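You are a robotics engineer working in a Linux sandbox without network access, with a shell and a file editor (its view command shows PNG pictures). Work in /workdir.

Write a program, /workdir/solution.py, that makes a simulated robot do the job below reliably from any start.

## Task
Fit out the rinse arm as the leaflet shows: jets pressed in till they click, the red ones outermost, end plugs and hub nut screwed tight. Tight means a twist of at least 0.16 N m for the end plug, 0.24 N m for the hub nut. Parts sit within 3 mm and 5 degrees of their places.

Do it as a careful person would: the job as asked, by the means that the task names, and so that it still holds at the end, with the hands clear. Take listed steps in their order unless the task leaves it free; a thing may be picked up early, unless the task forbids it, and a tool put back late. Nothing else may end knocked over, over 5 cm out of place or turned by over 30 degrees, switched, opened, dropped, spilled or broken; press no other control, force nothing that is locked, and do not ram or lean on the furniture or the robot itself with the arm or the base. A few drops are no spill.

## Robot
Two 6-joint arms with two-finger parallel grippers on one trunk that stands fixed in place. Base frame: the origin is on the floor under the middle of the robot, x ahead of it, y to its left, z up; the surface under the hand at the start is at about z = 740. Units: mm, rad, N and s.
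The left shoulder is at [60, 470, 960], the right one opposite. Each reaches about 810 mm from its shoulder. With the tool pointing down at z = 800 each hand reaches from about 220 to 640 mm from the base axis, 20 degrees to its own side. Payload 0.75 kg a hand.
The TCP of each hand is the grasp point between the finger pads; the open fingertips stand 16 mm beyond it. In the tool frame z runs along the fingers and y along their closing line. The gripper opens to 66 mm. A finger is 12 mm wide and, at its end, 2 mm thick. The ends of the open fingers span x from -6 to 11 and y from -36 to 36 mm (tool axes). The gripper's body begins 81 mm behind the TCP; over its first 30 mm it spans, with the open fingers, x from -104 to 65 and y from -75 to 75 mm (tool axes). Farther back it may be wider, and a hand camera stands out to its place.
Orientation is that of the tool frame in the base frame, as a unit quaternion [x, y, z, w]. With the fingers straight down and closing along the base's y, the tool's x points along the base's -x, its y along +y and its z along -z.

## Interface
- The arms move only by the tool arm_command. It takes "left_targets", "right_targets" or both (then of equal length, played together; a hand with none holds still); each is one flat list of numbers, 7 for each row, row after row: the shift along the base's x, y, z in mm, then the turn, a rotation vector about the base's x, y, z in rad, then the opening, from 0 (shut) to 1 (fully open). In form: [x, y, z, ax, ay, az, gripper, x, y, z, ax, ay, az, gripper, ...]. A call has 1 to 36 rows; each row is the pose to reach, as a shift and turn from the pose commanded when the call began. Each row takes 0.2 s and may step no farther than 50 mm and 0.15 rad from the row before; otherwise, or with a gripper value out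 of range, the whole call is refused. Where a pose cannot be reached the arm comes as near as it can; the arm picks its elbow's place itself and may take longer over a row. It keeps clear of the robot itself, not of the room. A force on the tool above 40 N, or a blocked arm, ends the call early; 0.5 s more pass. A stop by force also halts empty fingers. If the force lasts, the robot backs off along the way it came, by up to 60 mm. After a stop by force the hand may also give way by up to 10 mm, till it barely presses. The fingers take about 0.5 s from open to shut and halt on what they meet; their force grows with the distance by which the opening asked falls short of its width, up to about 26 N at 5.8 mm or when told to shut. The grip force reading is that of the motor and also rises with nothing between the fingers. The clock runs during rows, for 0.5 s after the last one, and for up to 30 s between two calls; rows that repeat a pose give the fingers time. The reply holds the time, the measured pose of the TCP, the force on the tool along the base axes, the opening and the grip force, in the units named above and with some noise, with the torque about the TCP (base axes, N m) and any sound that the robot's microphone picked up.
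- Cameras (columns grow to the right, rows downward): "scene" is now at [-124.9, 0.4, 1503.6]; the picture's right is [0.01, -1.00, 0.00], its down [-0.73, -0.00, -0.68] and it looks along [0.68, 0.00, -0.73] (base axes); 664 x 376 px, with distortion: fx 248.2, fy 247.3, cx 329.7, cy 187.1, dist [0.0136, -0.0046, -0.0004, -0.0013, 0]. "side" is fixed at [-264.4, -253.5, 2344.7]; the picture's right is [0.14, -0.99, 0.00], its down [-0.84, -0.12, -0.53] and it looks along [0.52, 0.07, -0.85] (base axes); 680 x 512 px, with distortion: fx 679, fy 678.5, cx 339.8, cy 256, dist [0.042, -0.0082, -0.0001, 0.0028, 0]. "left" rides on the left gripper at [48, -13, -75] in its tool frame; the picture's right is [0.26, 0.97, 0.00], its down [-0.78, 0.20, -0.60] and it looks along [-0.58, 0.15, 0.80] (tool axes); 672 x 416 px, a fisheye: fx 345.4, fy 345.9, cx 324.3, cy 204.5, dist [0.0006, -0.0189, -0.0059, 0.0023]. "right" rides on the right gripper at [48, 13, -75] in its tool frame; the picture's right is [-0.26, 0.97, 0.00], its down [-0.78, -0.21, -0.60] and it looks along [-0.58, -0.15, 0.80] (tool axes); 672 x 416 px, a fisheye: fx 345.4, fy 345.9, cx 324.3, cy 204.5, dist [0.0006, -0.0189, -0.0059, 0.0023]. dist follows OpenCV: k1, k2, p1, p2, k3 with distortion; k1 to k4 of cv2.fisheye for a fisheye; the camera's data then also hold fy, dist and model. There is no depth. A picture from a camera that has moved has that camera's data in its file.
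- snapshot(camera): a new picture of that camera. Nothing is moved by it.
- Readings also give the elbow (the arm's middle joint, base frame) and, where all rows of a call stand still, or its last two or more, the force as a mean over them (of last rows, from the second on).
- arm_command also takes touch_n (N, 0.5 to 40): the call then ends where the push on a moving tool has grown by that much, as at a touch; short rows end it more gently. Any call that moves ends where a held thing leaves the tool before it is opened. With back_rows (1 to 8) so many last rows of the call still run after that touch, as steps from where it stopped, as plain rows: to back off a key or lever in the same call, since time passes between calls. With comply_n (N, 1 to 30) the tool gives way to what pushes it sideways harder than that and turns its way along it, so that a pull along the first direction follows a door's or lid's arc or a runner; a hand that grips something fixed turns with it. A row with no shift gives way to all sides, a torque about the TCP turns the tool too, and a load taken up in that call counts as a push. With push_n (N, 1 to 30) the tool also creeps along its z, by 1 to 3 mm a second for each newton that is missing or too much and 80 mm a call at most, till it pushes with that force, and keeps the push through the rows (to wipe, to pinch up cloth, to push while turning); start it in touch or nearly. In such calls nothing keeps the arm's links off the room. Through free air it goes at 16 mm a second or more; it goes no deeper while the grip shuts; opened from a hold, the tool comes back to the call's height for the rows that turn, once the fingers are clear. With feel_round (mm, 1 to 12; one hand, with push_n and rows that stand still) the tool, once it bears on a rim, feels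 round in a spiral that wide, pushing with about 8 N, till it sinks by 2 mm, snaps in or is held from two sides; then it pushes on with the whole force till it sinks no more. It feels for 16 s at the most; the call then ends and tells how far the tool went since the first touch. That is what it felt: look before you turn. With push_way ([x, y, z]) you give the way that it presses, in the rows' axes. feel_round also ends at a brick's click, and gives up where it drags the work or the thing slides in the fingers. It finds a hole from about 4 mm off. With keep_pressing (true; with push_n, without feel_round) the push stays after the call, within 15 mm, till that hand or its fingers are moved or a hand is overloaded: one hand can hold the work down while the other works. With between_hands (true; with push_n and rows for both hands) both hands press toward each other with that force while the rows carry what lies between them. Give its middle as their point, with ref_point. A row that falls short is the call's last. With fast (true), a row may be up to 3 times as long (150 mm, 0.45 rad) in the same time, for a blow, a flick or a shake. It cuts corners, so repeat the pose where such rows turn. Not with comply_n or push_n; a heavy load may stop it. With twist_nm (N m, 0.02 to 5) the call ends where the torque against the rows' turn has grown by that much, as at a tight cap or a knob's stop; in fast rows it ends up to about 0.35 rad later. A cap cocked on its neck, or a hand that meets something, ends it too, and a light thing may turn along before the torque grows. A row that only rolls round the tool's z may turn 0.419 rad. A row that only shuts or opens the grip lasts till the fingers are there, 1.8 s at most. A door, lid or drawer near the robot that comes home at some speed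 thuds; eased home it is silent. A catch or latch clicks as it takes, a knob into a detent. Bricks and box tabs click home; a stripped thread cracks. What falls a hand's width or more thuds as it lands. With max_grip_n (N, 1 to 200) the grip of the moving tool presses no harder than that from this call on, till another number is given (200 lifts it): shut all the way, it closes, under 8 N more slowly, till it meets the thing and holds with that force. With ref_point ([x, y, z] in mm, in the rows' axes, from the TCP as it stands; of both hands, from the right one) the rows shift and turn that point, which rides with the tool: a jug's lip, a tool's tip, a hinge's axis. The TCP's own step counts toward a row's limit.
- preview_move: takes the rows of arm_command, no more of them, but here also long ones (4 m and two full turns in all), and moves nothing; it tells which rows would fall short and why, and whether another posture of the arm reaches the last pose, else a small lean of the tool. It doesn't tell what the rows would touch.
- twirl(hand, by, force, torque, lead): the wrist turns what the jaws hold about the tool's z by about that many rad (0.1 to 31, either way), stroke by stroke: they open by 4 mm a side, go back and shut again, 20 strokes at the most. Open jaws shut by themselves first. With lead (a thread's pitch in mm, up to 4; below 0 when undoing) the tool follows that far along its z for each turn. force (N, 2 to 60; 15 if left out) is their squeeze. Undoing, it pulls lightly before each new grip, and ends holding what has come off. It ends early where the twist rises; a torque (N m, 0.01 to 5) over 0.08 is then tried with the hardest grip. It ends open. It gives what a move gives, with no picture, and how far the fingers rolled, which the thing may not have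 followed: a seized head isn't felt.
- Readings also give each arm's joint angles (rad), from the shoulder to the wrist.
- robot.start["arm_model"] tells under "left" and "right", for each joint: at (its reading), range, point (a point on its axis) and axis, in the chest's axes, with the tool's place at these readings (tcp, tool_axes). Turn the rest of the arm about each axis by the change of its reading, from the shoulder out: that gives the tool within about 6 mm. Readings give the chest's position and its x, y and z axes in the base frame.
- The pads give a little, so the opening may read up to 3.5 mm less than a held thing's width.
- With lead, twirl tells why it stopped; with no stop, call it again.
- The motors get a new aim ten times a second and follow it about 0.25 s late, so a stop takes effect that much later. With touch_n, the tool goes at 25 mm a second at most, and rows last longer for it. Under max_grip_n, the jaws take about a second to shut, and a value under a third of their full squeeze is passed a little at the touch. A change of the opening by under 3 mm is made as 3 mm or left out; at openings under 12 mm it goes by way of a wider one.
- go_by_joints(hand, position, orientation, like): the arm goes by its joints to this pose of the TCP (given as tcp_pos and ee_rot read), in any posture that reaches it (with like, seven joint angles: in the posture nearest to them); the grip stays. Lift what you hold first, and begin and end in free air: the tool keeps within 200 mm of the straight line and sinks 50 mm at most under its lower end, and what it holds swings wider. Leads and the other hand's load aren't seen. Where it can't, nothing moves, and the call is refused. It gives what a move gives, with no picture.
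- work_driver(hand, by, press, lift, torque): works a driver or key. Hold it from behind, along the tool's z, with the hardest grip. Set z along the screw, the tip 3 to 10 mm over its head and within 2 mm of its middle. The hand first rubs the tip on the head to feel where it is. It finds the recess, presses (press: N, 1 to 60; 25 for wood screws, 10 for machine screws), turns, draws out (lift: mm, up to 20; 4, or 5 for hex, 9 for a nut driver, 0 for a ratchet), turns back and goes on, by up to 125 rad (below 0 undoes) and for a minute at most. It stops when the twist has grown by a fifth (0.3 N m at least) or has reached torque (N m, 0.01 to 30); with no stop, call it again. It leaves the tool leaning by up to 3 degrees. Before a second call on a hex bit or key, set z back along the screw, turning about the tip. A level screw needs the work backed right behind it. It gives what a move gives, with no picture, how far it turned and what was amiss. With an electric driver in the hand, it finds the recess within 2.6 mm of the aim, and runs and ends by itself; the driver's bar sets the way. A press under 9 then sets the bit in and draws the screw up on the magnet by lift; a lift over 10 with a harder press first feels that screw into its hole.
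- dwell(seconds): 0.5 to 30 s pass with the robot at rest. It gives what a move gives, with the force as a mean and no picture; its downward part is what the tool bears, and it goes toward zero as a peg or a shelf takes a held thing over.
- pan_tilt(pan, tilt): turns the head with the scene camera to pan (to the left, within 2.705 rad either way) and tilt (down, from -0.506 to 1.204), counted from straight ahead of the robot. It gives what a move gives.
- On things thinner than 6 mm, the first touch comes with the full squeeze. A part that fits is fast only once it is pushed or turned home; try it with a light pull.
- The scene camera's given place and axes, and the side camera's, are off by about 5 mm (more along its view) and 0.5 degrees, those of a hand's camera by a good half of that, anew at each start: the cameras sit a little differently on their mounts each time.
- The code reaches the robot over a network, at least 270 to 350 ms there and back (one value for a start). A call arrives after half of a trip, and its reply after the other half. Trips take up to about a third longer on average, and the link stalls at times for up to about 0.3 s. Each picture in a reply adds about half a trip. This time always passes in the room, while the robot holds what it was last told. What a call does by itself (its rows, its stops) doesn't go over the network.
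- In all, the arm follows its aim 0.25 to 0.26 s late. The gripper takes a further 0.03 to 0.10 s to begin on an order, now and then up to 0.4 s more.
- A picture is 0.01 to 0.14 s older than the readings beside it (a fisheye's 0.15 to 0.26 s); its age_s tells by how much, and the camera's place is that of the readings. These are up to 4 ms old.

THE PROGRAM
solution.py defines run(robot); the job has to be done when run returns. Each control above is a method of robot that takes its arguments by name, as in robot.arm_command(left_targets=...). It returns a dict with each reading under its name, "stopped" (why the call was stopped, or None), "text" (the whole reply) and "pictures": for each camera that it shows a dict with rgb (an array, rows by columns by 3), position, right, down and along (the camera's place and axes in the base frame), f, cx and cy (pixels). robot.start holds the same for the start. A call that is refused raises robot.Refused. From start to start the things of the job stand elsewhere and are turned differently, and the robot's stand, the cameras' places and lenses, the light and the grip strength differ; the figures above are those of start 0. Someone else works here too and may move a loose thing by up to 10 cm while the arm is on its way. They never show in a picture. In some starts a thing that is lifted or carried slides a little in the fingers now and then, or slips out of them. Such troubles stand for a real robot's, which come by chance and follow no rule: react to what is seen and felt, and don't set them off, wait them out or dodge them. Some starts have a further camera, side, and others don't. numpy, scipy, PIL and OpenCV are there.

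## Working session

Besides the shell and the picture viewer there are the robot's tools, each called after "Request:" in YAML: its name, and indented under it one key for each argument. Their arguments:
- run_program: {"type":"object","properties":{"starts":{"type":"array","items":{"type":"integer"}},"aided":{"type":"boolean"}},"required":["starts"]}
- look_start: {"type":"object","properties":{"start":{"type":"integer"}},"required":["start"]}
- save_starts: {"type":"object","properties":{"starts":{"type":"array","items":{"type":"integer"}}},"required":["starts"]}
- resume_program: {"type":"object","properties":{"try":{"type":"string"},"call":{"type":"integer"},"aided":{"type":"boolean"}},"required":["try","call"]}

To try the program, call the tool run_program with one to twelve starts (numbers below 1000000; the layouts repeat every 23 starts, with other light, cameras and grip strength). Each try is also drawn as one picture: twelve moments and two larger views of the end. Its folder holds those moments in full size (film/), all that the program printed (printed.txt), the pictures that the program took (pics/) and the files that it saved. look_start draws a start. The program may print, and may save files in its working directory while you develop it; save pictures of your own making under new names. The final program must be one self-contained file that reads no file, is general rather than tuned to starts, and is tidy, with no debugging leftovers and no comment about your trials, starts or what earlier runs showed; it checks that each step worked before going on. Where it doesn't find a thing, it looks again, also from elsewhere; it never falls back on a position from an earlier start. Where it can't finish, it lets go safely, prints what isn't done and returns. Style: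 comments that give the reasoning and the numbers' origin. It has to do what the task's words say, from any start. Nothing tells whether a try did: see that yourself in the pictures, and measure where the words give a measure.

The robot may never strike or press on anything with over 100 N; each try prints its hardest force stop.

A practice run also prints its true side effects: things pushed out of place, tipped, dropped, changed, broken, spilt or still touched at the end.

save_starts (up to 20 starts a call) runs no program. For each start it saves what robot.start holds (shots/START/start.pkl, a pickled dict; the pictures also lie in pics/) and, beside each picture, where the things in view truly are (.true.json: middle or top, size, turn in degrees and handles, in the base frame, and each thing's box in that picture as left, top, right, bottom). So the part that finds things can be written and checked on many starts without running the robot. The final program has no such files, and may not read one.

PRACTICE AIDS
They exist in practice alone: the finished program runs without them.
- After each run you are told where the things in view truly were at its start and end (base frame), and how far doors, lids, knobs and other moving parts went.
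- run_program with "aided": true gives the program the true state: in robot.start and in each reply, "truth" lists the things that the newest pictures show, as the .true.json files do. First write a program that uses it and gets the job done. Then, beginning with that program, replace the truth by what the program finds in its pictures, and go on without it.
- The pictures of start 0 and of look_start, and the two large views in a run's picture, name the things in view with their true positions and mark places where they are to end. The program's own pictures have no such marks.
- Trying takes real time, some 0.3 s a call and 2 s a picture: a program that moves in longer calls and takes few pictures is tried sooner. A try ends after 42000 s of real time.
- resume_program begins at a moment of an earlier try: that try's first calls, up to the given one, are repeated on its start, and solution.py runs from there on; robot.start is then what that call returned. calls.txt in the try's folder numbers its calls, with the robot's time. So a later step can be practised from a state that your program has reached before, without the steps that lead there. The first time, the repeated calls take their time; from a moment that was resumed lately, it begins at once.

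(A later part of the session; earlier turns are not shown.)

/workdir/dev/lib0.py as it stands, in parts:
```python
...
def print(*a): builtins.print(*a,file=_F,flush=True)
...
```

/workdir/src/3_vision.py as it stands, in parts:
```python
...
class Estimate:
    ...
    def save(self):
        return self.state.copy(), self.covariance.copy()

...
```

Request:
run_program:
  starts: [231,232,233,234,235,236,237,238,239,240,241,242]

```text
start 231: the program ran to its end; ended at 2163 s after 1151 calls; force stops 0; side effects: none; picture: runs/047_start231/film.png
truly, at the start (base frame, mm): bearing bush middle [556.0, 140.0, 750.0], turned -81.0 degrees; hub seal middle [651.0, 155.0, 744.0], turned -73.0 degrees; hub cover middle [686.0, -492.0, 744.0], turned -103.0 degrees; red drive jet middle [417.0, -102.0, 760.0], turned -109.0 degrees; blue fan jet middle [432.0, -59.0, 760.0], turned -109.0 degrees; blue fan jet middle [403.0, -145.0, 760.0], turned -109.0 degrees; blue fan jet middle [431.0, -305.0, 760.0], turned -66.0 degrees; blue fan jet middle [412.0, -264.0, 760.0], turned -66.0 degrees; red drive jet middle [449.0, -346.0, 760.0], turned -66.0 degrees; end plug middle [449.0, -7.0, 759.0], turned -109.0 degrees; end plug middle [472.0, -396.0, 759.0], turned -66.0 degrees; hub nut middle [514.0, -486.0, 747.0], turned -126.0 degrees; left jet rack middle [427.0, -74.0, 748.0], turned -109.0 degrees; right jet rack middle [443.0, -332.0, 748.0], turned -66.0 degrees; rinse arm middle [585.0, -150.0, 785.0], turned -90.0 degrees
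truly, at the end (base frame, mm): bearing bush middle [584.0, -150.0, 785.0], turned -112.0 degrees; hub seal middle [583.0, -150.0, 789.0], turned -165.0 degrees; hub cover middle [584.0, -149.0, 799.0], turned -75.0 degrees; red drive jet middle [585.0, -14.0, 779.0], turned -105.0 degrees; blue fan jet middle [585.0, -54.0, 779.0], turned 174.0 degrees; blue fan jet middle [585.0, -94.0, 779.0], turned -128.0 degrees; blue fan jet middle [585.0, -204.0, 779.0], turned 0.0 degrees; blue fan jet middle [585.0, -244.0, 779.0], turned -27.0 degrees; red drive jet middle [584.0, -284.0, 779.0], turned -23.0 degrees; end plug middle [585.0, 38.0, 777.0], turned -40.0 degrees; end plug middle [584.0, -336.0, 777.0], turned 12.0 degrees; hub nut middle [585.0, -149.0, 810.0], turned -16.0 degrees; right jet rack middle [443.0, -332.0, 748.0], turned -66.0 degrees
The rinse arm is fitted out.

start 232: the program ran to its end; ended at 2337 s after 1226 calls; force stops 0; side effects: none; picture: runs/047_start232/film.png
truly, at the start (base frame, mm): bearing bush middle [533.0, 206.0, 750.0], turned -106.0 degrees; hub seal middle [626.0, 136.0, 744.0], turned -61.0 degrees; hub cover middle [664.0, -420.0, 744.0], turned -59.0 degrees; red drive jet middle [440.0, 16.0, 760.0], turned -79.0 degrees; blue fan jet middle [431.0, 60.0, 760.0], turned -79.0 degrees; blue fan jet middle [449.0, -28.0, 760.0], turned -79.0 degrees; blue fan jet middle [416.0, -301.0, 760.0], turned -95.0 degrees; blue fan jet middle [420.0, -257.0, 760.0], turned -95.0 degrees; red drive jet middle [411.0, -346.0, 760.0], turned -95.0 degrees; end plug middle [420.0, 114.0, 759.0], turned -79.0 degrees; end plug middle [406.0, -401.0, 759.0], turned -95.0 degrees; hub nut middle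 [494.0, -395.0, 747.0], turned -56.0 degrees; left jet rack middle [434.0, 45.0, 748.0], turned -79.0 degrees; right jet rack middle [413.0, -331.0, 748.0], turned -95.0 degrees; rinse arm middle [585.0, -150.0, 785.0], turned -90.0 degrees
truly, at the end (base frame, mm): bearing bush middle [585.0, -150.0, 785.0], turned 178.0 degrees; hub seal middle [584.0, -150.0, 789.0], turned -131.0 degrees; hub cover middle [585.0, -150.0, 799.0], turned -16.0 degrees; red drive jet middle [585.0, -15.0, 779.0], turned -90.0 degrees; blue fan jet middle [585.0, -55.0, 779.0], turned -156.0 degrees; blue fan jet middle [585.0, -95.0, 779.0], turned -117.0 degrees; blue fan jet middle [585.0, -205.0, 779.0], turned -128.0 degrees; blue fan jet middle [585.0, -245.0, 779.0], turned -56.0 degrees; red drive jet middle [585.0, -285.0, 779.0], turned -53.0 degrees; end plug middle [585.0, 37.0, 777.0], turned -10.0 degrees; end plug middle [584.0, -337.0, 777.0], turned -15.0 degrees; hub nut middle [585.0, -150.0, 810.0], turned 39.0 degrees; right jet rack middle [415.0, -330.0, 748.0], turned -96.0 degrees
The rinse arm is fitted out.

start 233: the program ran to its end; ended at 2152 s after 1153 calls; force stops 0; side effects: none; picture: runs/047_start233/film.png
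truly, at the start (base frame, mm): bearing bush middle [476.0, 101.0, 750.0], turned -57.0 degrees; hub seal middle [560.0, 155.0, 744.0], turned -123.0 degrees; hub cover middle [695.0, -463.0, 744.0], turned -66.0 degrees; red drive jet middle [408.0, 13.0, 760.0], turned -90.0 degrees; blue fan jet middle [408.0, 58.0, 760.0], turned -90.0 degrees; blue fan jet middle [408.0, -32.0, 760.0], turned -90.0 degrees; blue fan jet middle [328.0, -186.0, 760.0], turned -78.0 degrees; blue fan jet middle [318.0, -142.0, 760.0], turned -78.0 degrees; red drive jet middle [337.0, -230.0, 760.0], turned -78.0 degrees; end plug middle [408.0, 113.0, 759.0], turned -90.0 degrees; end plug middle [348.0, -284.0, 759.0], turned -78.0 degrees; hub nut middle [474.0, -397.0, 747.0], turned -71.0 degrees; right jet rack middle [334.0, -216.0, 748.0], turned -78.0 degrees; left jet rack middle [408.0, 43.0, 748.0], turned -90.0 degrees; rinse arm middle [585.0, -150.0, 785.0], turned -90.0 degrees
truly, at the end (base frame, mm): bearing bush middle [584.0, -150.0, 785.0], turned -134.0 degrees; hub seal middle [583.0, -151.0, 789.0], turned 141.0 degrees; hub cover middle [584.0, -150.0, 799.0], turned -34.0 degrees; red drive jet middle [585.0, -15.0, 779.0], turned -156.0 degrees; blue fan jet middle [585.0, -55.0, 779.0], turned -158.0 degrees; blue fan jet middle [585.0, -95.0, 779.0], turned -121.0 degrees; blue fan jet middle [585.0, -205.0, 779.0], turned -129.0 degrees; blue fan jet middle [585.0, -245.0, 779.0], turned -148.0 degrees; red drive jet middle [585.0, -285.0, 779.0], turned -43.0 degrees; end plug middle [585.0, 37.0, 777.0], turned -20.0 degrees; end plug middle [585.0, -337.0, 777.0], turned -14.0 degrees; hub nut middle [585.0, -150.0, 810.0], turned 28.0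 degrees; right jet rack middle [334.0, -215.0, 748.0], turned -78.0 degrees
The rinse arm is fitted out.

start 234: the program ran to its end; ended at 2258 s after 1205 calls; force stops 0; side effects: none; picture: runs/047_start234/film.png
truly, at the start (base frame, mm): bearing bush middle [523.0, 175.0, 750.0], turned -105.0 degrees; hub seal middle [671.0, 170.0, 744.0], turned -94.0 degrees; hub cover middle [673.0, -482.0, 744.0], turned -55.0 degrees; red drive jet middle [439.0, 9.0, 760.0], turned -74.0 degrees; blue fan jet middle [426.0, 52.0, 760.0], turned -74.0 degrees; blue fan jet middle [452.0, -34.0, 760.0], turned -74.0 degrees; blue fan jet middle [501.0, -343.0, 760.0], turned -93.0 degrees; blue fan jet middle [503.0, -298.0, 760.0], turned -93.0 degrees; red drive jet middle [498.0, -388.0, 760.0], turned -93.0 degrees; end plug middle [411.0, 105.0, 759.0], turned -74.0 degrees; end plug middle [496.0, -443.0, 759.0], turned -93.0 degrees; hub nut middle [580.0, -428.0, 747.0], turned -63.0 degrees; left jet rack middle [430.0, 38.0, 748.0], turned -74.0 degrees; rinse arm middle [585.0, -150.0, 785.0], turned -90.0 degrees
truly, at the end (base frame, mm): bearing bush middle [584.0, -150.0, 785.0], turned -153.0 degrees; hub seal middle [584.0, -151.0, 788.0], turned 165.0 degrees; hub cover middle [584.0, -149.0, 799.0], turned -21.0 degrees; red drive jet middle [585.0, -15.0, 779.0], turned -92.0 degrees; blue fan jet middle [585.0, -55.0, 779.0], turned -146.0 degrees; blue fan jet middle [585.0, -95.0, 779.0], turned -178.0 degrees; blue fan jet middle [585.0, -205.0, 779.0], turned -110.0 degrees; blue fan jet middle [585.0, -245.0, 779.0], turned -54.0 degrees; red drive jet middle [585.0, -285.0, 779.0], turned -49.0 degrees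; end plug middle [585.0, 37.0, 777.0], turned -69.0 degrees; end plug middle [584.0, -337.0, 777.0], turned -10.0 degrees; hub nut middle [585.0, -150.0, 810.0], turned -67.0 degrees; right jet rack middle [498.0, -374.0, 748.0], turned -92.0 degrees
The rinse arm is fitted out.

start 235: the program ran to its end; ended at 2159 s after 1146 calls; force stops 0; side effects: none; picture: runs/047_start235/film.png
truly, at the start (base frame, mm): bearing bush middle [460.0, 107.0, 750.0], turned -69.0 degrees; hub seal middle [622.0, 156.0, 744.0], turned -86.0 degrees; hub cover middle [698.0, -452.0, 744.0], turned -73.0 degrees; red drive jet middle [391.0, -84.0, 760.0], turned -67.0 degrees; blue fan jet middle [374.0, -42.0, 760.0], turned -67.0 degrees; blue fan jet middle [408.0, -125.0, 760.0], turned -67.0 degrees; blue fan jet middle [395.0, -274.0, 760.0], turned -118.0 degrees; blue fan jet middle [416.0, -234.0, 760.0], turned -118.0 degrees; red drive jet middle [374.0, -313.0, 760.0], turned -118.0 degrees; end plug middle [353.0, 9.0, 759.0], turned -67.0 degrees; end plug middle [348.0, -362.0, 759.0], turned -118.0 degrees; hub nut middle [575.0, -454.0, 747.0], turned -69.0 degrees; right jet rack middle [381.0, -300.0, 748.0], turned -118.0 degrees; left jet rack middle [379.0, -56.0, 748.0], turned -67.0 degrees; rinse arm middle [585.0, -150.0, 785.0], turned -90.0 degrees
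truly, at the end (base frame, mm): bearing bush middle [584.0, -150.0, 785.0], turned -119.0 degrees; hub seal middle [584.0, -151.0, 789.0], turned -134.0 degrees; hub cover middle [584.0, -150.0, 799.0], turned -43.0 degrees; red drive jet middle [585.0, -15.0, 779.0], turned -69.0 degrees; blue fan jet middle [585.0, -55.0, 779.0], turned -153.0 degrees; blue fan jet middle [585.0, -95.0, 779.0], turned -161.0 degrees; blue fan jet middle [585.0, -205.0, 779.0], turned -159.0 degrees; blue fan jet middle [585.0, -245.0, 779.0], turned -78.0 degrees; red drive jet middle [585.0, -285.0, 779.0], turned -72.0 degrees; end plug middle [586.0, 37.0, 777.0], turned 14.0 degrees; end plug middle [585.0, -337.0, 777.0], turned -148.0 degrees; hub nut middle [585.0, -150.0, 810.0], turned -48.0 degrees; right jet rack middle [381.0, -301.0, 748.0], turned -118.0 degrees; rinse arm middle [585.0, -150.0, 785.0], turned -90.0 degrees
The rinse arm is fitted out.

start 236: the program ran to its end; ended at 2279 s after 1213 calls; force stops 0; side effects: none; picture: runs/047_start236/film.png
truly, at the start (base frame, mm): bearing bush middle [525.0, 122.0, 750.0], turned -118.0 degrees; hub seal middle [670.0, 187.0, 744.0], turned -57.0 degrees; hub cover middle [659.0, -431.0, 744.0], turned -89.0 degrees; red drive jet middle [440.0, 36.0, 760.0], turned -99.0 degrees; blue fan jet middle [448.0, 80.0, 760.0], turned -99.0 degrees; blue fan jet middle [433.0, -9.0, 760.0], turned -99.0 degrees; blue fan jet middle [457.0, -165.0, 760.0], turned -92.0 degrees; blue fan jet middle [459.0, -120.0, 760.0], turned -92.0 degrees; red drive jet middle [456.0, -210.0, 760.0], turned -92.0 degrees; end plug middle [456.0, 134.0, 759.0], turned -99.0 degrees; end plug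 middle [454.0, -265.0, 759.0], turned -92.0 degrees; hub nut middle [441.0, -450.0, 747.0], turned -111.0 degrees; right jet rack middle [457.0, -195.0, 748.0], turned -92.0 degrees; left jet rack middle [445.0, 65.0, 748.0], turned -99.0 degrees; rinse arm middle [585.0, -150.0, 785.0], turned -90.0 degrees
truly, at the end (base frame, mm): bearing bush middle [584.0, -150.0, 785.0], turned 171.0 degrees; hub seal middle [584.0, -150.0, 789.0], turned -166.0 degrees; hub cover middle [585.0, -150.0, 799.0], turned -51.0 degrees; red drive jet middle [585.0, -15.0, 779.0], turned -111.0 degrees; blue fan jet middle [585.0, -55.0, 779.0], turned -159.0 degrees; blue fan jet middle [585.0, -95.0, 779.0], turned -139.0 degrees; blue fan jet middle [585.0, -205.0, 779.0], turned -112.0 degrees; blue fan jet middle [585.0, -245.0, 779.0], turned -94.0 degrees; red drive jet middle [585.0, -285.0, 779.0], turned -74.0 degrees; end plug middle [585.0, 37.0, 777.0], turned -107.0 degrees; end plug middle [584.0, -337.0, 777.0], turned -35.0 degrees; hub nut middle [585.0, -150.0, 810.0], turned -21.0 degrees; right jet rack middle [457.0, -196.0, 748.0], turned -92.0 degrees
The rinse arm is fitted out.

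start 237: the program ran to its end; ended at 2252 s after 1196 calls; force stops 0; side effects: none; picture: runs/047_start237/film.png
truly, at the start (base frame, mm): bearing bush middle [525.0, 166.0, 750.0], turned -56.0 degrees; hub seal middle [707.0, 156.0, 744.0], turned -103.0 degrees; hub cover middle [688.0, -478.0, 744.0], turned -120.0 degrees; red drive jet middle [436.0, -53.0, 760.0], turned -99.0 degrees; blue fan jet middle [443.0, -8.0, 760.0], turned -99.0 degrees; blue fan jet middle [429.0, -97.0, 760.0], turned -99.0 degrees; blue fan jet middle [462.0, -271.0, 760.0], turned -103.0 degrees; blue fan jet middle [472.0, -227.0, 760.0], turned -103.0 degrees; red drive jet middle [452.0, -315.0, 760.0], turned -103.0 degrees; end plug middle [451.0, 46.0, 759.0], turned -99.0 degrees; end plug middle [440.0, -369.0, 759.0], turned -103.0 degrees; hub nut middle [450.0, -459.0, 747.0], turned -70.0 degrees; right jet rack middle [455.0, -300.0, 748.0], turned -103.0 degrees; left jet rack middle [441.0, -23.0, 748.0], turned -99.0 degrees; rinse arm middle [585.0, -150.0, 785.0], turned -90.0 degrees
truly, at the end (base frame, mm): bearing bush middle [584.0, -149.0, 785.0], turned -106.0 degrees; hub seal middle [584.0, -149.0, 789.0], turned 179.0 degrees; hub cover middle [584.0, -149.0, 799.0], turned -90.0 degrees; red drive jet middle [584.0, -14.0, 779.0], turned -164.0 degrees; blue fan jet middle [584.0, -54.0, 779.0], turned -171.0 degrees; blue fan jet middle [584.0, -94.0, 779.0], turned -123.0 degrees; blue fan jet middle [584.0, -204.0, 779.0], turned -130.0 degrees; blue fan jet middle [584.0, -244.0, 779.0], turned -140.0 degrees; red drive jet middle [585.0, -284.0, 779.0], turned -145.0 degrees; end plug middle [584.0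, 38.0, 777.0], turned -17.0 degrees; end plug middle [585.0, -336.0, 777.0], turned -115.0 degrees; hub nut middle [584.0, -149.0, 810.0], turned 38.0 degrees; right jet rack middle [455.0, -300.0, 748.0], turned -102.0 degrees
The rinse arm is fitted out.

start 238: the program ran to its end; ended at 2204 s after 1168 calls; force stops 0; side effects: none; picture: runs/047_start238/film.png
truly, at the start (base frame, mm): bearing bush middle [580.0, 205.0, 750.0], turned -96.0 degrees; hub seal middle [716.0, 177.0, 744.0], turned -94.0 degrees; hub cover middle [699.0, -473.0, 744.0], turned -84.0 degrees; red drive jet middle [362.0, -8.0, 760.0], turned -127.0 degrees; blue fan jet middle [389.0, 28.0, 760.0], turned -127.0 degrees; blue fan jet middle [335.0, -44.0, 760.0], turned -127.0 degrees; blue fan jet middle [485.0, -258.0, 760.0], turned -95.0 degrees; blue fan jet middle [489.0, -213.0, 760.0], turned -95.0 degrees; red drive jet middle [481.0, -303.0, 760.0], turned -95.0 degrees; end plug middle [422.0, 72.0, 759.0], turned -127.0 degrees; end plug middle [476.0, -358.0, 759.0], turned -95.0 degrees; hub nut middle [475.0, -477.0, 747.0], turned -60.0 degrees; right jet rack middle [483.0, -288.0, 748.0], turned -95.0 degrees; left jet rack middle [380.0, 16.0, 748.0], turned -127.0 degrees; rinse arm middle [585.0, -150.0, 785.0], turned -90.0 degrees; leaflet middle [798.0, -193.0, 873.0], turned -77.0 degrees
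truly, at the end (base frame, mm): bearing bush middle [584.0, -150.0, 785.0], turned -121.0 degrees; hub seal middle [583.0, -150.0, 789.0], turned -166.0 degrees; hub cover middle [584.0, -150.0, 799.0], turned -43.0 degrees; red drive jet middle [585.0, -15.0, 779.0], turned 155.0 degrees; blue fan jet middle [585.0, -55.0, 779.0], turned -154.0 degrees; blue fan jet middle [585.0, -95.0, 779.0], turned 124.0 degrees; blue fan jet middle [585.0, -205.0, 779.0], turned -117.0 degrees; blue fan jet middle [585.0, -245.0, 779.0], turned -80.0 degrees; red drive jet middle [585.0, -285.0, 779.0], turned -56.0 degrees; end plug middle [585.0, 37.0, 777.0], turned -56.0 degrees; end plug middle [584.0, -337.0, 777.0], turned -29.0 degrees; hub nut middle [585.0, -150.0, 810.0], turned 41.0 degrees; right jet rack middle [483.0, -290.0, 748.0], turned -95.0 degrees
The rinse arm is fitted out.

start 239: the program ran to its end; ended at 2119 s after 1128 calls; force stops 0; side effects: none; picture: runs/047_start239/film.png
truly, at the start (base frame, mm): bearing bush middle [432.0, 93.0, 750.0], turned -70.0 degrees; hub seal middle [674.0, 144.0, 744.0], turned -100.0 degrees; hub cover middle [704.0, -496.0, 744.0], turned -52.0 degrees; red drive jet middle [466.0, -88.0, 760.0], turned -96.0 degrees; blue fan jet middle [471.0, -43.0, 760.0], turned -96.0 degrees; blue fan jet middle [462.0, -133.0, 760.0], turned -96.0 degrees; blue fan jet middle [332.0, -174.0, 760.0], turned -68.0 degrees; blue fan jet middle [315.0, -132.0, 760.0], turned -68.0 degrees; red drive jet middle [349.0, -215.0, 760.0], turned -68.0 degrees; end plug middle [477.0, 12.0, 759.0], turned -96.0 degrees; end plug middle [370.0, -266.0, 759.0], turned -68.0 degrees; hub nut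 middle [654.0, -412.0, 747.0], turned -90.0 degrees; right jet rack middle [343.0, -201.0, 748.0], turned -68.0 degrees; left jet rack middle [469.0, -58.0, 748.0], turned -96.0 degrees; rinse arm middle [585.0, -150.0, 785.0], turned -90.0 degrees
truly, at the end (base frame, mm): bearing bush middle [584.0, -150.0, 785.0], turned -116.0 degrees; hub seal middle [584.0, -150.0, 789.0], turned 163.0 degrees; hub cover middle [585.0, -150.0, 799.0], turned -18.0 degrees; red drive jet middle [584.0, -15.0, 779.0], turned -89.0 degrees; blue fan jet middle [584.0, -55.0, 779.0], turned -160.0 degrees; blue fan jet middle [584.0, -95.0, 779.0], turned -118.0 degrees; blue fan jet middle [584.0, -205.0, 779.0], turned -124.0 degrees; blue fan jet middle [584.0, -245.0, 779.0], turned -140.0 degrees; red drive jet middle [584.0, -285.0, 779.0], turned -40.0 degrees; end plug middle [584.0, 37.0, 777.0], turned -29.0 degrees; end plug middle [584.0, -337.0, 777.0], turned -106.0 degrees; hub nut middle [584.0, -150.0, 810.0], turned -8.0 degrees; right jet rack middle [343.0, -202.0, 748.0], turned -68.0 degrees
The rinse arm is fitted out.

start 240: the program ran to its end; ended at 2147 s after 1182 calls; force stops 0; side effects: none; picture: runs/047_start240/film.png
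truly, at the start (base frame, mm): bearing bush middle [519.0, 122.0, 750.0], turned -115.0 degrees; hub seal middle [701.0, 159.0, 744.0], turned -86.0 degrees; hub cover middle [693.0, -482.0, 744.0], turned -87.0 degrees; red drive jet middle [495.0, -43.0, 760.0], turned -82.0 degrees; blue fan jet middle [489.0, 2.0, 760.0], turned -82.0 degrees; blue fan jet middle [501.0, -87.0, 760.0], turned -82.0 degrees; blue fan jet middle [373.0, -202.0, 760.0], turned -82.0 degrees; blue fan jet middle [367.0, -158.0, 760.0], turned -82.0 degrees; red drive jet middle [379.0, -247.0, 760.0], turned -82.0 degrees; end plug middle [481.0, 56.0, 759.0], turned -82.0 degrees; end plug middle [386.0, -302.0, 759.0], turned -82.0 degrees; hub nut middle [566.0, -437.0, 747.0], turned -111.0 degrees; left jet rack middle [491.0, -13.0, 748.0], turned -82.0 degrees; right jet rack middle [377.0, -232.0, 748.0], turned -82.0 degrees; rinse arm middle [585.0, -150.0, 785.0], turned -90.0 degrees
truly, at the end (base frame, mm): hub seal middle [583.0, -150.0, 789.0], turned 177.0 degrees; hub cover middle [584.0, -149.0, 799.0], turned -56.0 degrees; red drive jet middle [585.0, -14.0, 779.0], turned -150.0 degrees; blue fan jet middle [585.0, -54.0, 779.0], turned -148.0 degrees; blue fan jet middle [585.0, -94.0, 779.0], turned -180.0 degrees; end plug middle [585.0, 38.0, 777.0], turned -17.0 degrees; end plug middle [584.0, -336.0, 777.0], turned -123.0 degrees; hub nut middle [584.0, -149.0, 810.0], turned -93.0 degrees; right jet rack middle [376.0, -231.0, 748.0], turned -82.0 degrees; rinse arm middle [584.0, -149.0, 785.0], turned -90.0 degrees
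The rinse arm is fitted out.

start 241: the program ran to its end; ended at 2074 s after 1135 calls; force stops 0; side effects: none; picture: runs/047_start241/film.png
truly, at the start (base frame, mm): bearing bush middle [511.0, 62.0, 750.0], turned -105.0 degrees; hub seal middle [707.0, 163.0, 744.0], turned -110.0 degrees; hub cover middle [761.0, -424.0, 744.0], turned -121.0 degrees; red drive jet middle [414.0, 20.0, 760.0], turned -97.0 degrees; blue fan jet middle [419.0, 65.0, 760.0], turned -97.0 degrees; blue fan jet middle [408.0, -24.0, 760.0], turned -97.0 degrees; blue fan jet middle [488.0, -349.0, 760.0], turned -95.0 degrees; blue fan jet middle [492.0, -304.0, 760.0], turned -95.0 degrees; red drive jet middle [484.0, -394.0, 760.0], turned -95.0 degrees; end plug middle [426.0, 119.0, 759.0], turned -97.0 degrees; end plug middle [479.0, -449.0, 759.0], turned -95.0 degrees; hub nut middle [665.0, -442.0, 747.0], turned -128.0 degrees; left jet rack middle [417.0, 50.0, 748.0], turned -97.0 degrees; right jet rack middle [485.0, -379.0, 748.0], turned -95.0 degrees; rinse arm middle [585.0, -150.0, 785.0], turned -90.0 degrees
truly, at the end (base frame, mm): hub seal middle [583.0, -150.0, 788.0], turned 129.0 degrees; hub cover middle [584.0, -150.0, 799.0], turned -117.0 degrees; red drive jet middle [584.0, -14.0, 779.0], turned -172.0 degrees; blue fan jet middle [584.0, -54.0, 779.0], turned -158.0 degrees; blue fan jet middle [584.0, -94.0, 779.0], turned -120.0 degrees; blue fan jet middle [584.0, -204.0, 779.0], turned -111.0 degrees; blue fan jet middle [584.0, -244.0, 779.0], turned -58.0 degrees; red drive jet middle [585.0, -284.0, 779.0], turned -52.0 degrees; end plug middle [584.0, 38.0, 777.0], turned -92.0 degrees; end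 plug middle [585.0, -336.0, 777.0], turned -5.0 degrees; hub nut middle [584.0, -149.0, 810.0], turned -69.0 degrees; right jet rack middle [486.0, -378.0, 748.0], turned -95.0 degrees
The rinse arm is fitted out.

start 242: the program ran to its end; ended at 2211 s after 1161 calls; force stops 0; side effects: none; picture: runs/047_start242/film.png
truly, at the start (base frame, mm): bearing bush middle [516.0, 127.0, 750.0], turned -125.0 degrees; hub seal middle [613.0, 141.0, 744.0], turned -105.0 degrees; hub cover middle [680.0, -503.0, 744.0], turned -123.0 degrees; red drive jet middle [396.0, -74.0, 760.0], turned -97.0 degrees; blue fan jet middle [401.0, -29.0, 760.0], turned -97.0 degrees; blue fan jet middle [391.0, -119.0, 760.0], turned -97.0 degrees; blue fan jet middle [417.0, -274.0, 760.0], turned -118.0 degrees; blue fan jet middle [438.0, -234.0, 760.0], turned -118.0 degrees; red drive jet middle [395.0, -313.0, 760.0], turned -118.0 degrees; end plug middle [408.0, 25.0, 759.0], turned -97.0 degrees; end plug middle [369.0, -362.0, 759.0], turned -118.0 degrees; hub nut middle [509.0, -416.0, 747.0], turned -93.0 degrees; right jet rack middle [402.0, -300.0, 748.0], turned -118.0 degrees; left jet rack middle [400.0, -44.0, 748.0], turned -97.0 degrees; rinse arm middle [585.0, -150.0, 785.0], turned -90.0 degrees
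truly, at the end (base frame, mm): hub seal middle [584.0, -150.0, 789.0], turned 165.0 degrees; hub cover middle [585.0, -150.0, 799.0], turned -91.0 degrees; red drive jet middle [585.0, -15.0, 779.0], turned -94.0 degrees; blue fan jet middle [585.0, -55.0, 779.0], turned 178.0 degrees; blue fan jet middle [585.0, -95.0, 779.0], turned 179.0 degrees; blue fan jet middle [585.0, -205.0, 779.0], turned -155.0 degrees; blue fan jet middle [585.0, -245.0, 779.0], turned -83.0 degrees; red drive jet middle [585.0, -285.0, 779.0], turned -67.0 degrees; end plug middle [585.0, 37.0, 777.0], turned -18.0 degrees; end plug middle [584.0, -337.0, 777.0], turned -40.0 degrees; hub nut middle [585.0, -150.0, 810.0], turned -9.0 degrees; right jet rack middle [403.0, -299.0, 748.0], turned -118.0 degrees
The rinse arm is fitted out.
```

```bash
cd /workdir; ls runs | tail -20; ls runs/047_start240; ls runs/047_start240/film; ls runs/047_start240/pics | tail -8; tail -30 runs/047_start240/printed.txt
```

```text
045_start6
045_start9
046_start13
046_start19
046_start2
046_start21
046_start4
046_start7
047_start231
047_start232
047_start233
047_start234
047_start235
047_start236
047_start237
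047_start238
047_start239
047_start240
047_start241
047_start242
calls.txt
film
film.png
pics
printed.txt
solution.py
00_0s.png
01_55s.png
02_115s.png
03_199s.png
04_329s.png
05_510s.png
06_743s.png
07_919s.png
08_1131s.png
09_1471s.png
10_1810s.png
11_2147s.png
954_right.json
954_right.png
964_right.json
964_right.png
979_right.json
979_right.png
994_right.json
994_right.png
The rinse arm is fitted out.
```

View /workdir/runs/047_start240/film.png

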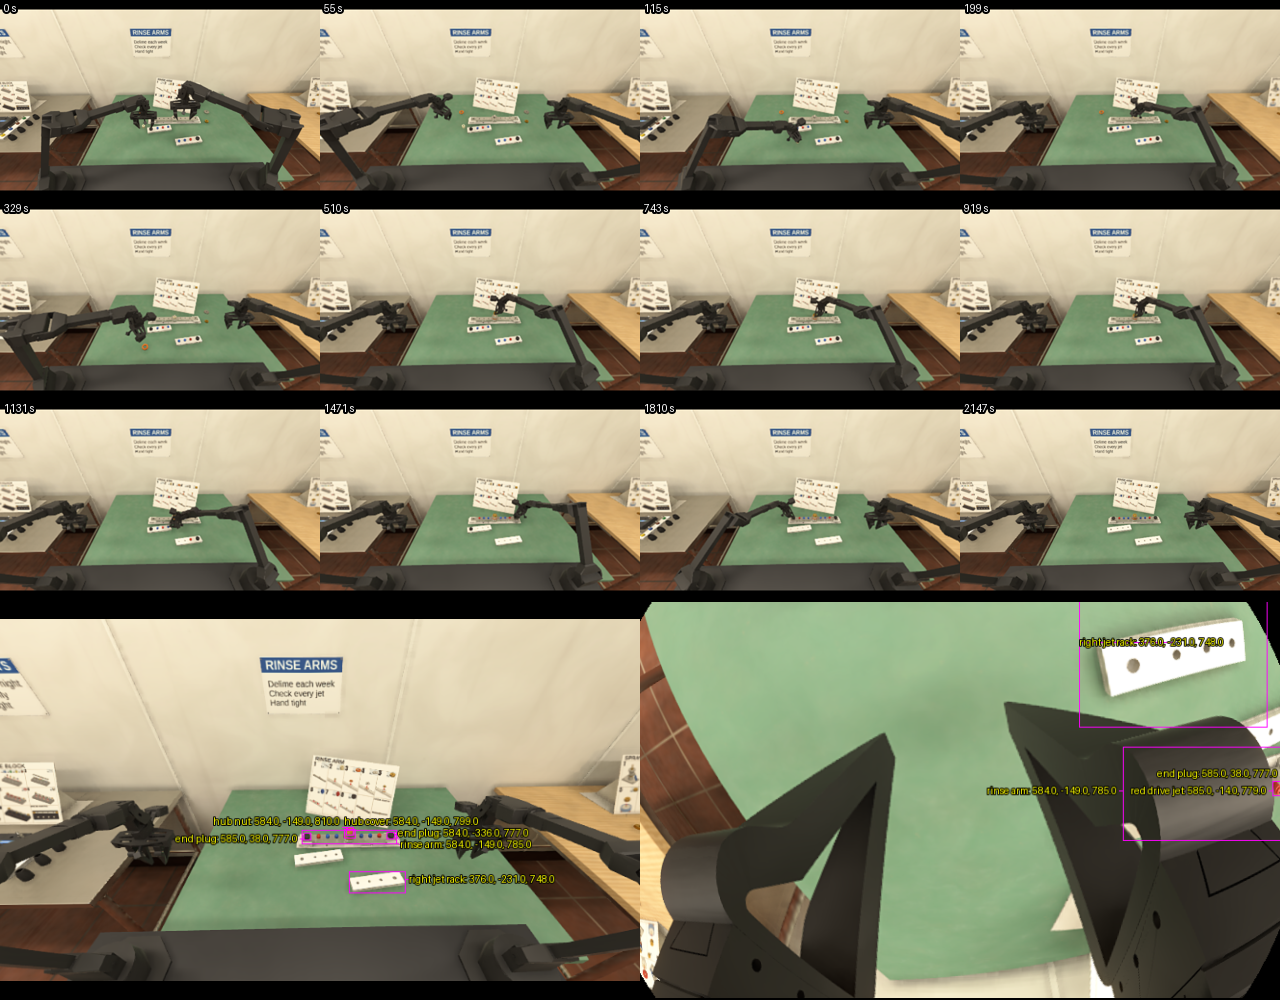

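```bash
cd /workdir; ls runs/047_start240/pics | grep png | sort -n | tail -12; tail -12 runs/047_start240/calls.txt | cut -c1-200; cmp solution.py runs/047_start240/solution.py && echo same; for i in $(seq 231 242); do echo -n "$i: "; cat runs/047_start$i/printed.txt | tr '\n' '|'; echo; done
```

```text
1123_left.png
1131_left.png
1139_left.png
1147_left.png
1155_left.png
1163_left.png
1172_left.png
1182_left.png
1197_left.png
1212_left.png
1227_left.png
1243_left.png
1171 2123.0 s arm_command
1172 2125.4 s arm_command
1173 2128.4 s arm_command
1174 2128.7 s snapshot
1175 2130.9 s arm_command
1176 2132.3 s arm_command
1177 2133.9 s arm_command
1178 2135.3 s arm_command
1179 2136.7 s arm_command
1180 2138.5 s arm_command
1181 2141.1 s arm_command
1182 2147.1 s arm_command
same
231: The rinse arm is fitted out.|
232: The rinse arm is fitted out.|
233: The rinse arm is fitted out.|
234: The rinse arm is fitted out.|
235: The rinse arm is fitted out.|
236: The rinse arm is fitted out.|
237: The rinse arm is fitted out.|
238: The rinse arm is fitted out.|
239: The rinse arm is fitted out.|
240: The rinse arm is fitted out.|
241: The rinse arm is fitted out.|
242: The rinse arm is fitted out.|
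```

```bash
cd /workdir; ls runs/047_start240/pics | grep right.png | sort -n | tail -8; python3 - <<'E'
from PIL import Image
import glob,os
d='runs/047_start240/'
im=Image.open(d+'film/11_2147s.png').convert('RGB'); print(im.size)
w,h=im.size
c=im.crop((int(w*.43),int(h*.52),int(w*.67),int(h*.80))); c=c.resize((c.width*8,c.height*8),Image.LANCZOS)
rs=sorted(glob.glob(d+'pics/*_right.png'),key=lambda p:int(os.path.basename(p).split('_')[0]))[-4:]
print(rs)
out=Image.new('RGB',(1344,c.height+832))
out.paste(c,(0,0))
for i,p in enumerate(rs): out.paste(Image.open(p).convert('RGB'),((i%2)*672,c.height+(i//2)*416))
out.save('dev/check240.png')
E
```

```text
929_right.png
937_right.png
945_right.png
954_right.png
964_right.png
979_right.png
994_right.png
1010_right.png
(640, 400)
['runs/047_start240/pics/964_right.png', 'runs/047_start240/pics/979_right.png', 'runs/047_start240/pics/994_right.png', 'runs/047_start240/pics/1010_right.png']
```

View /workdir/dev/check240.png

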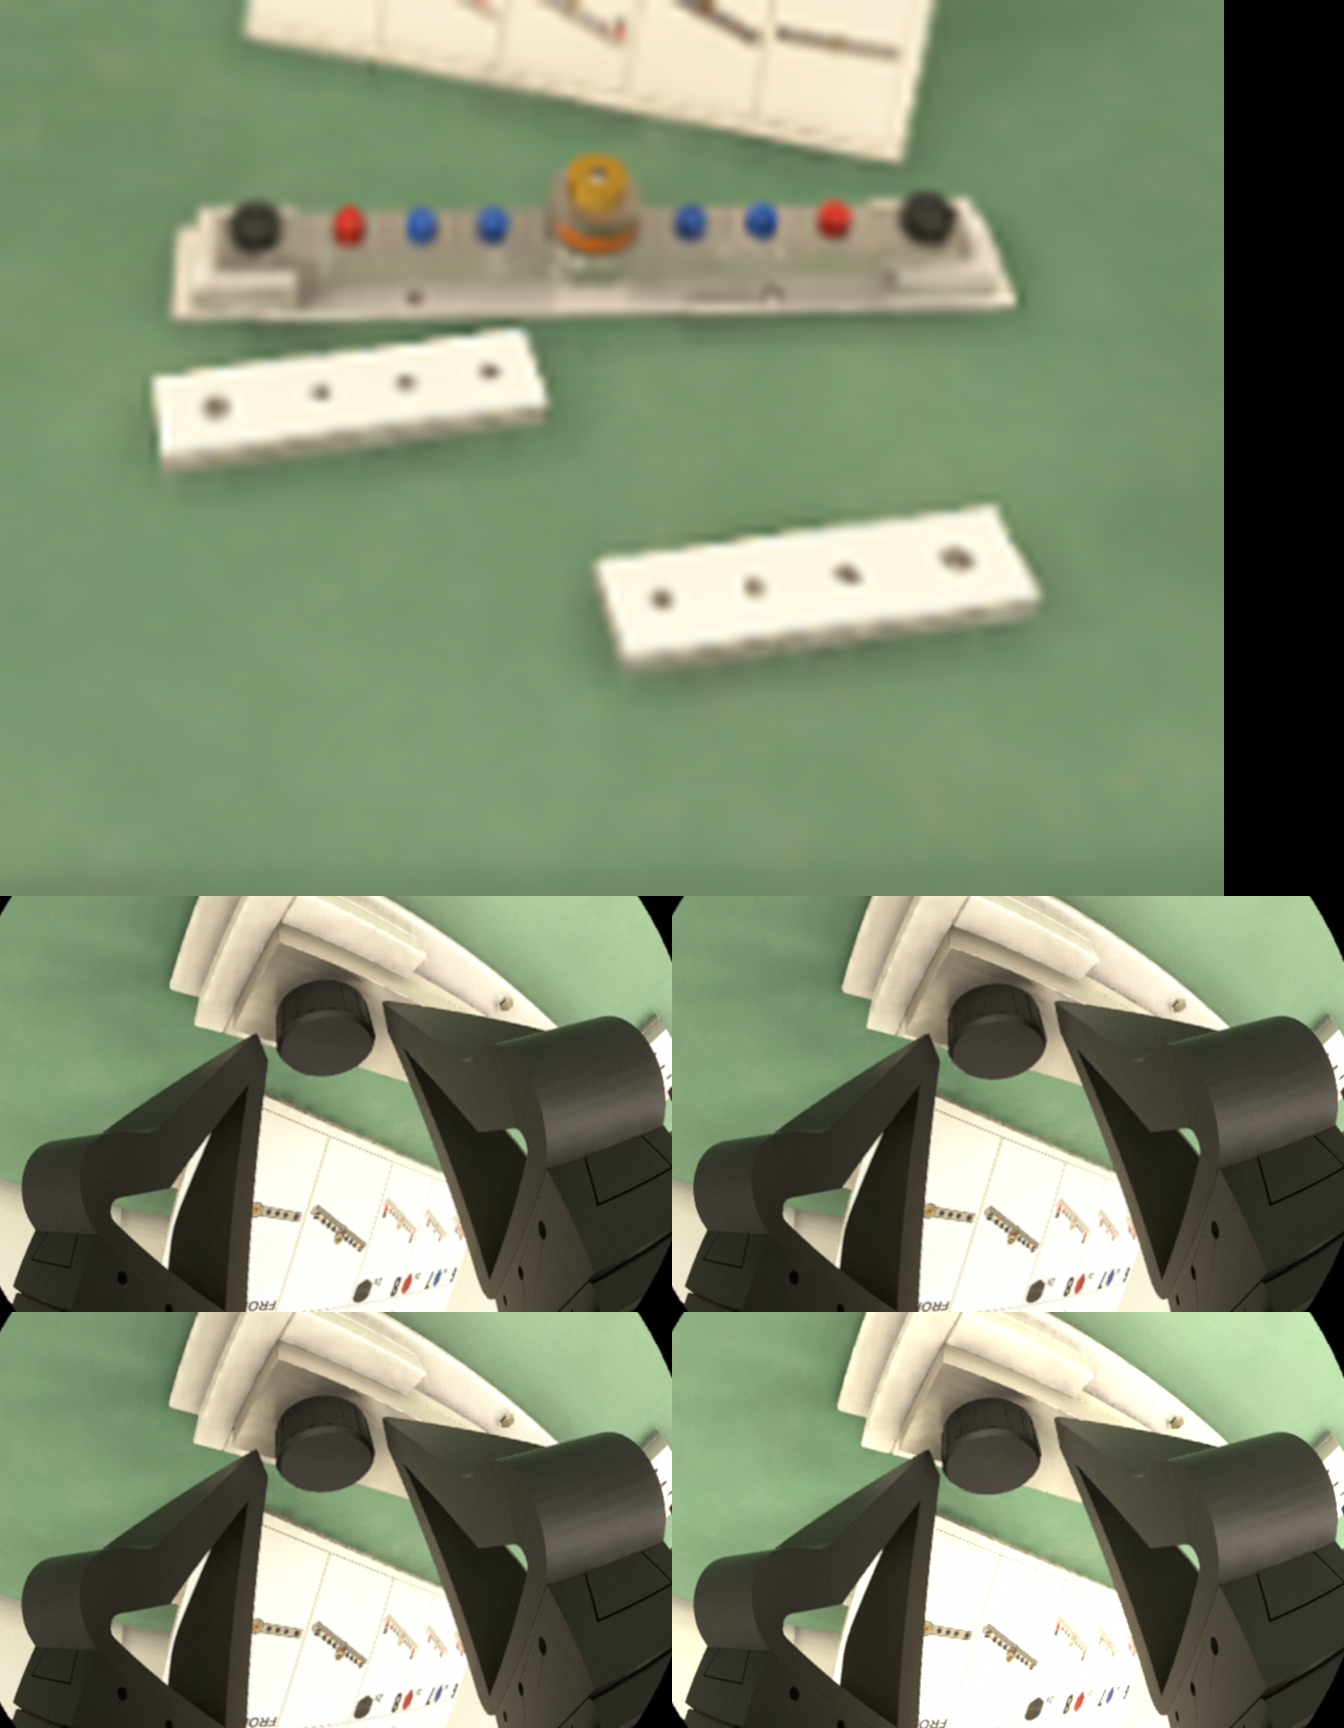

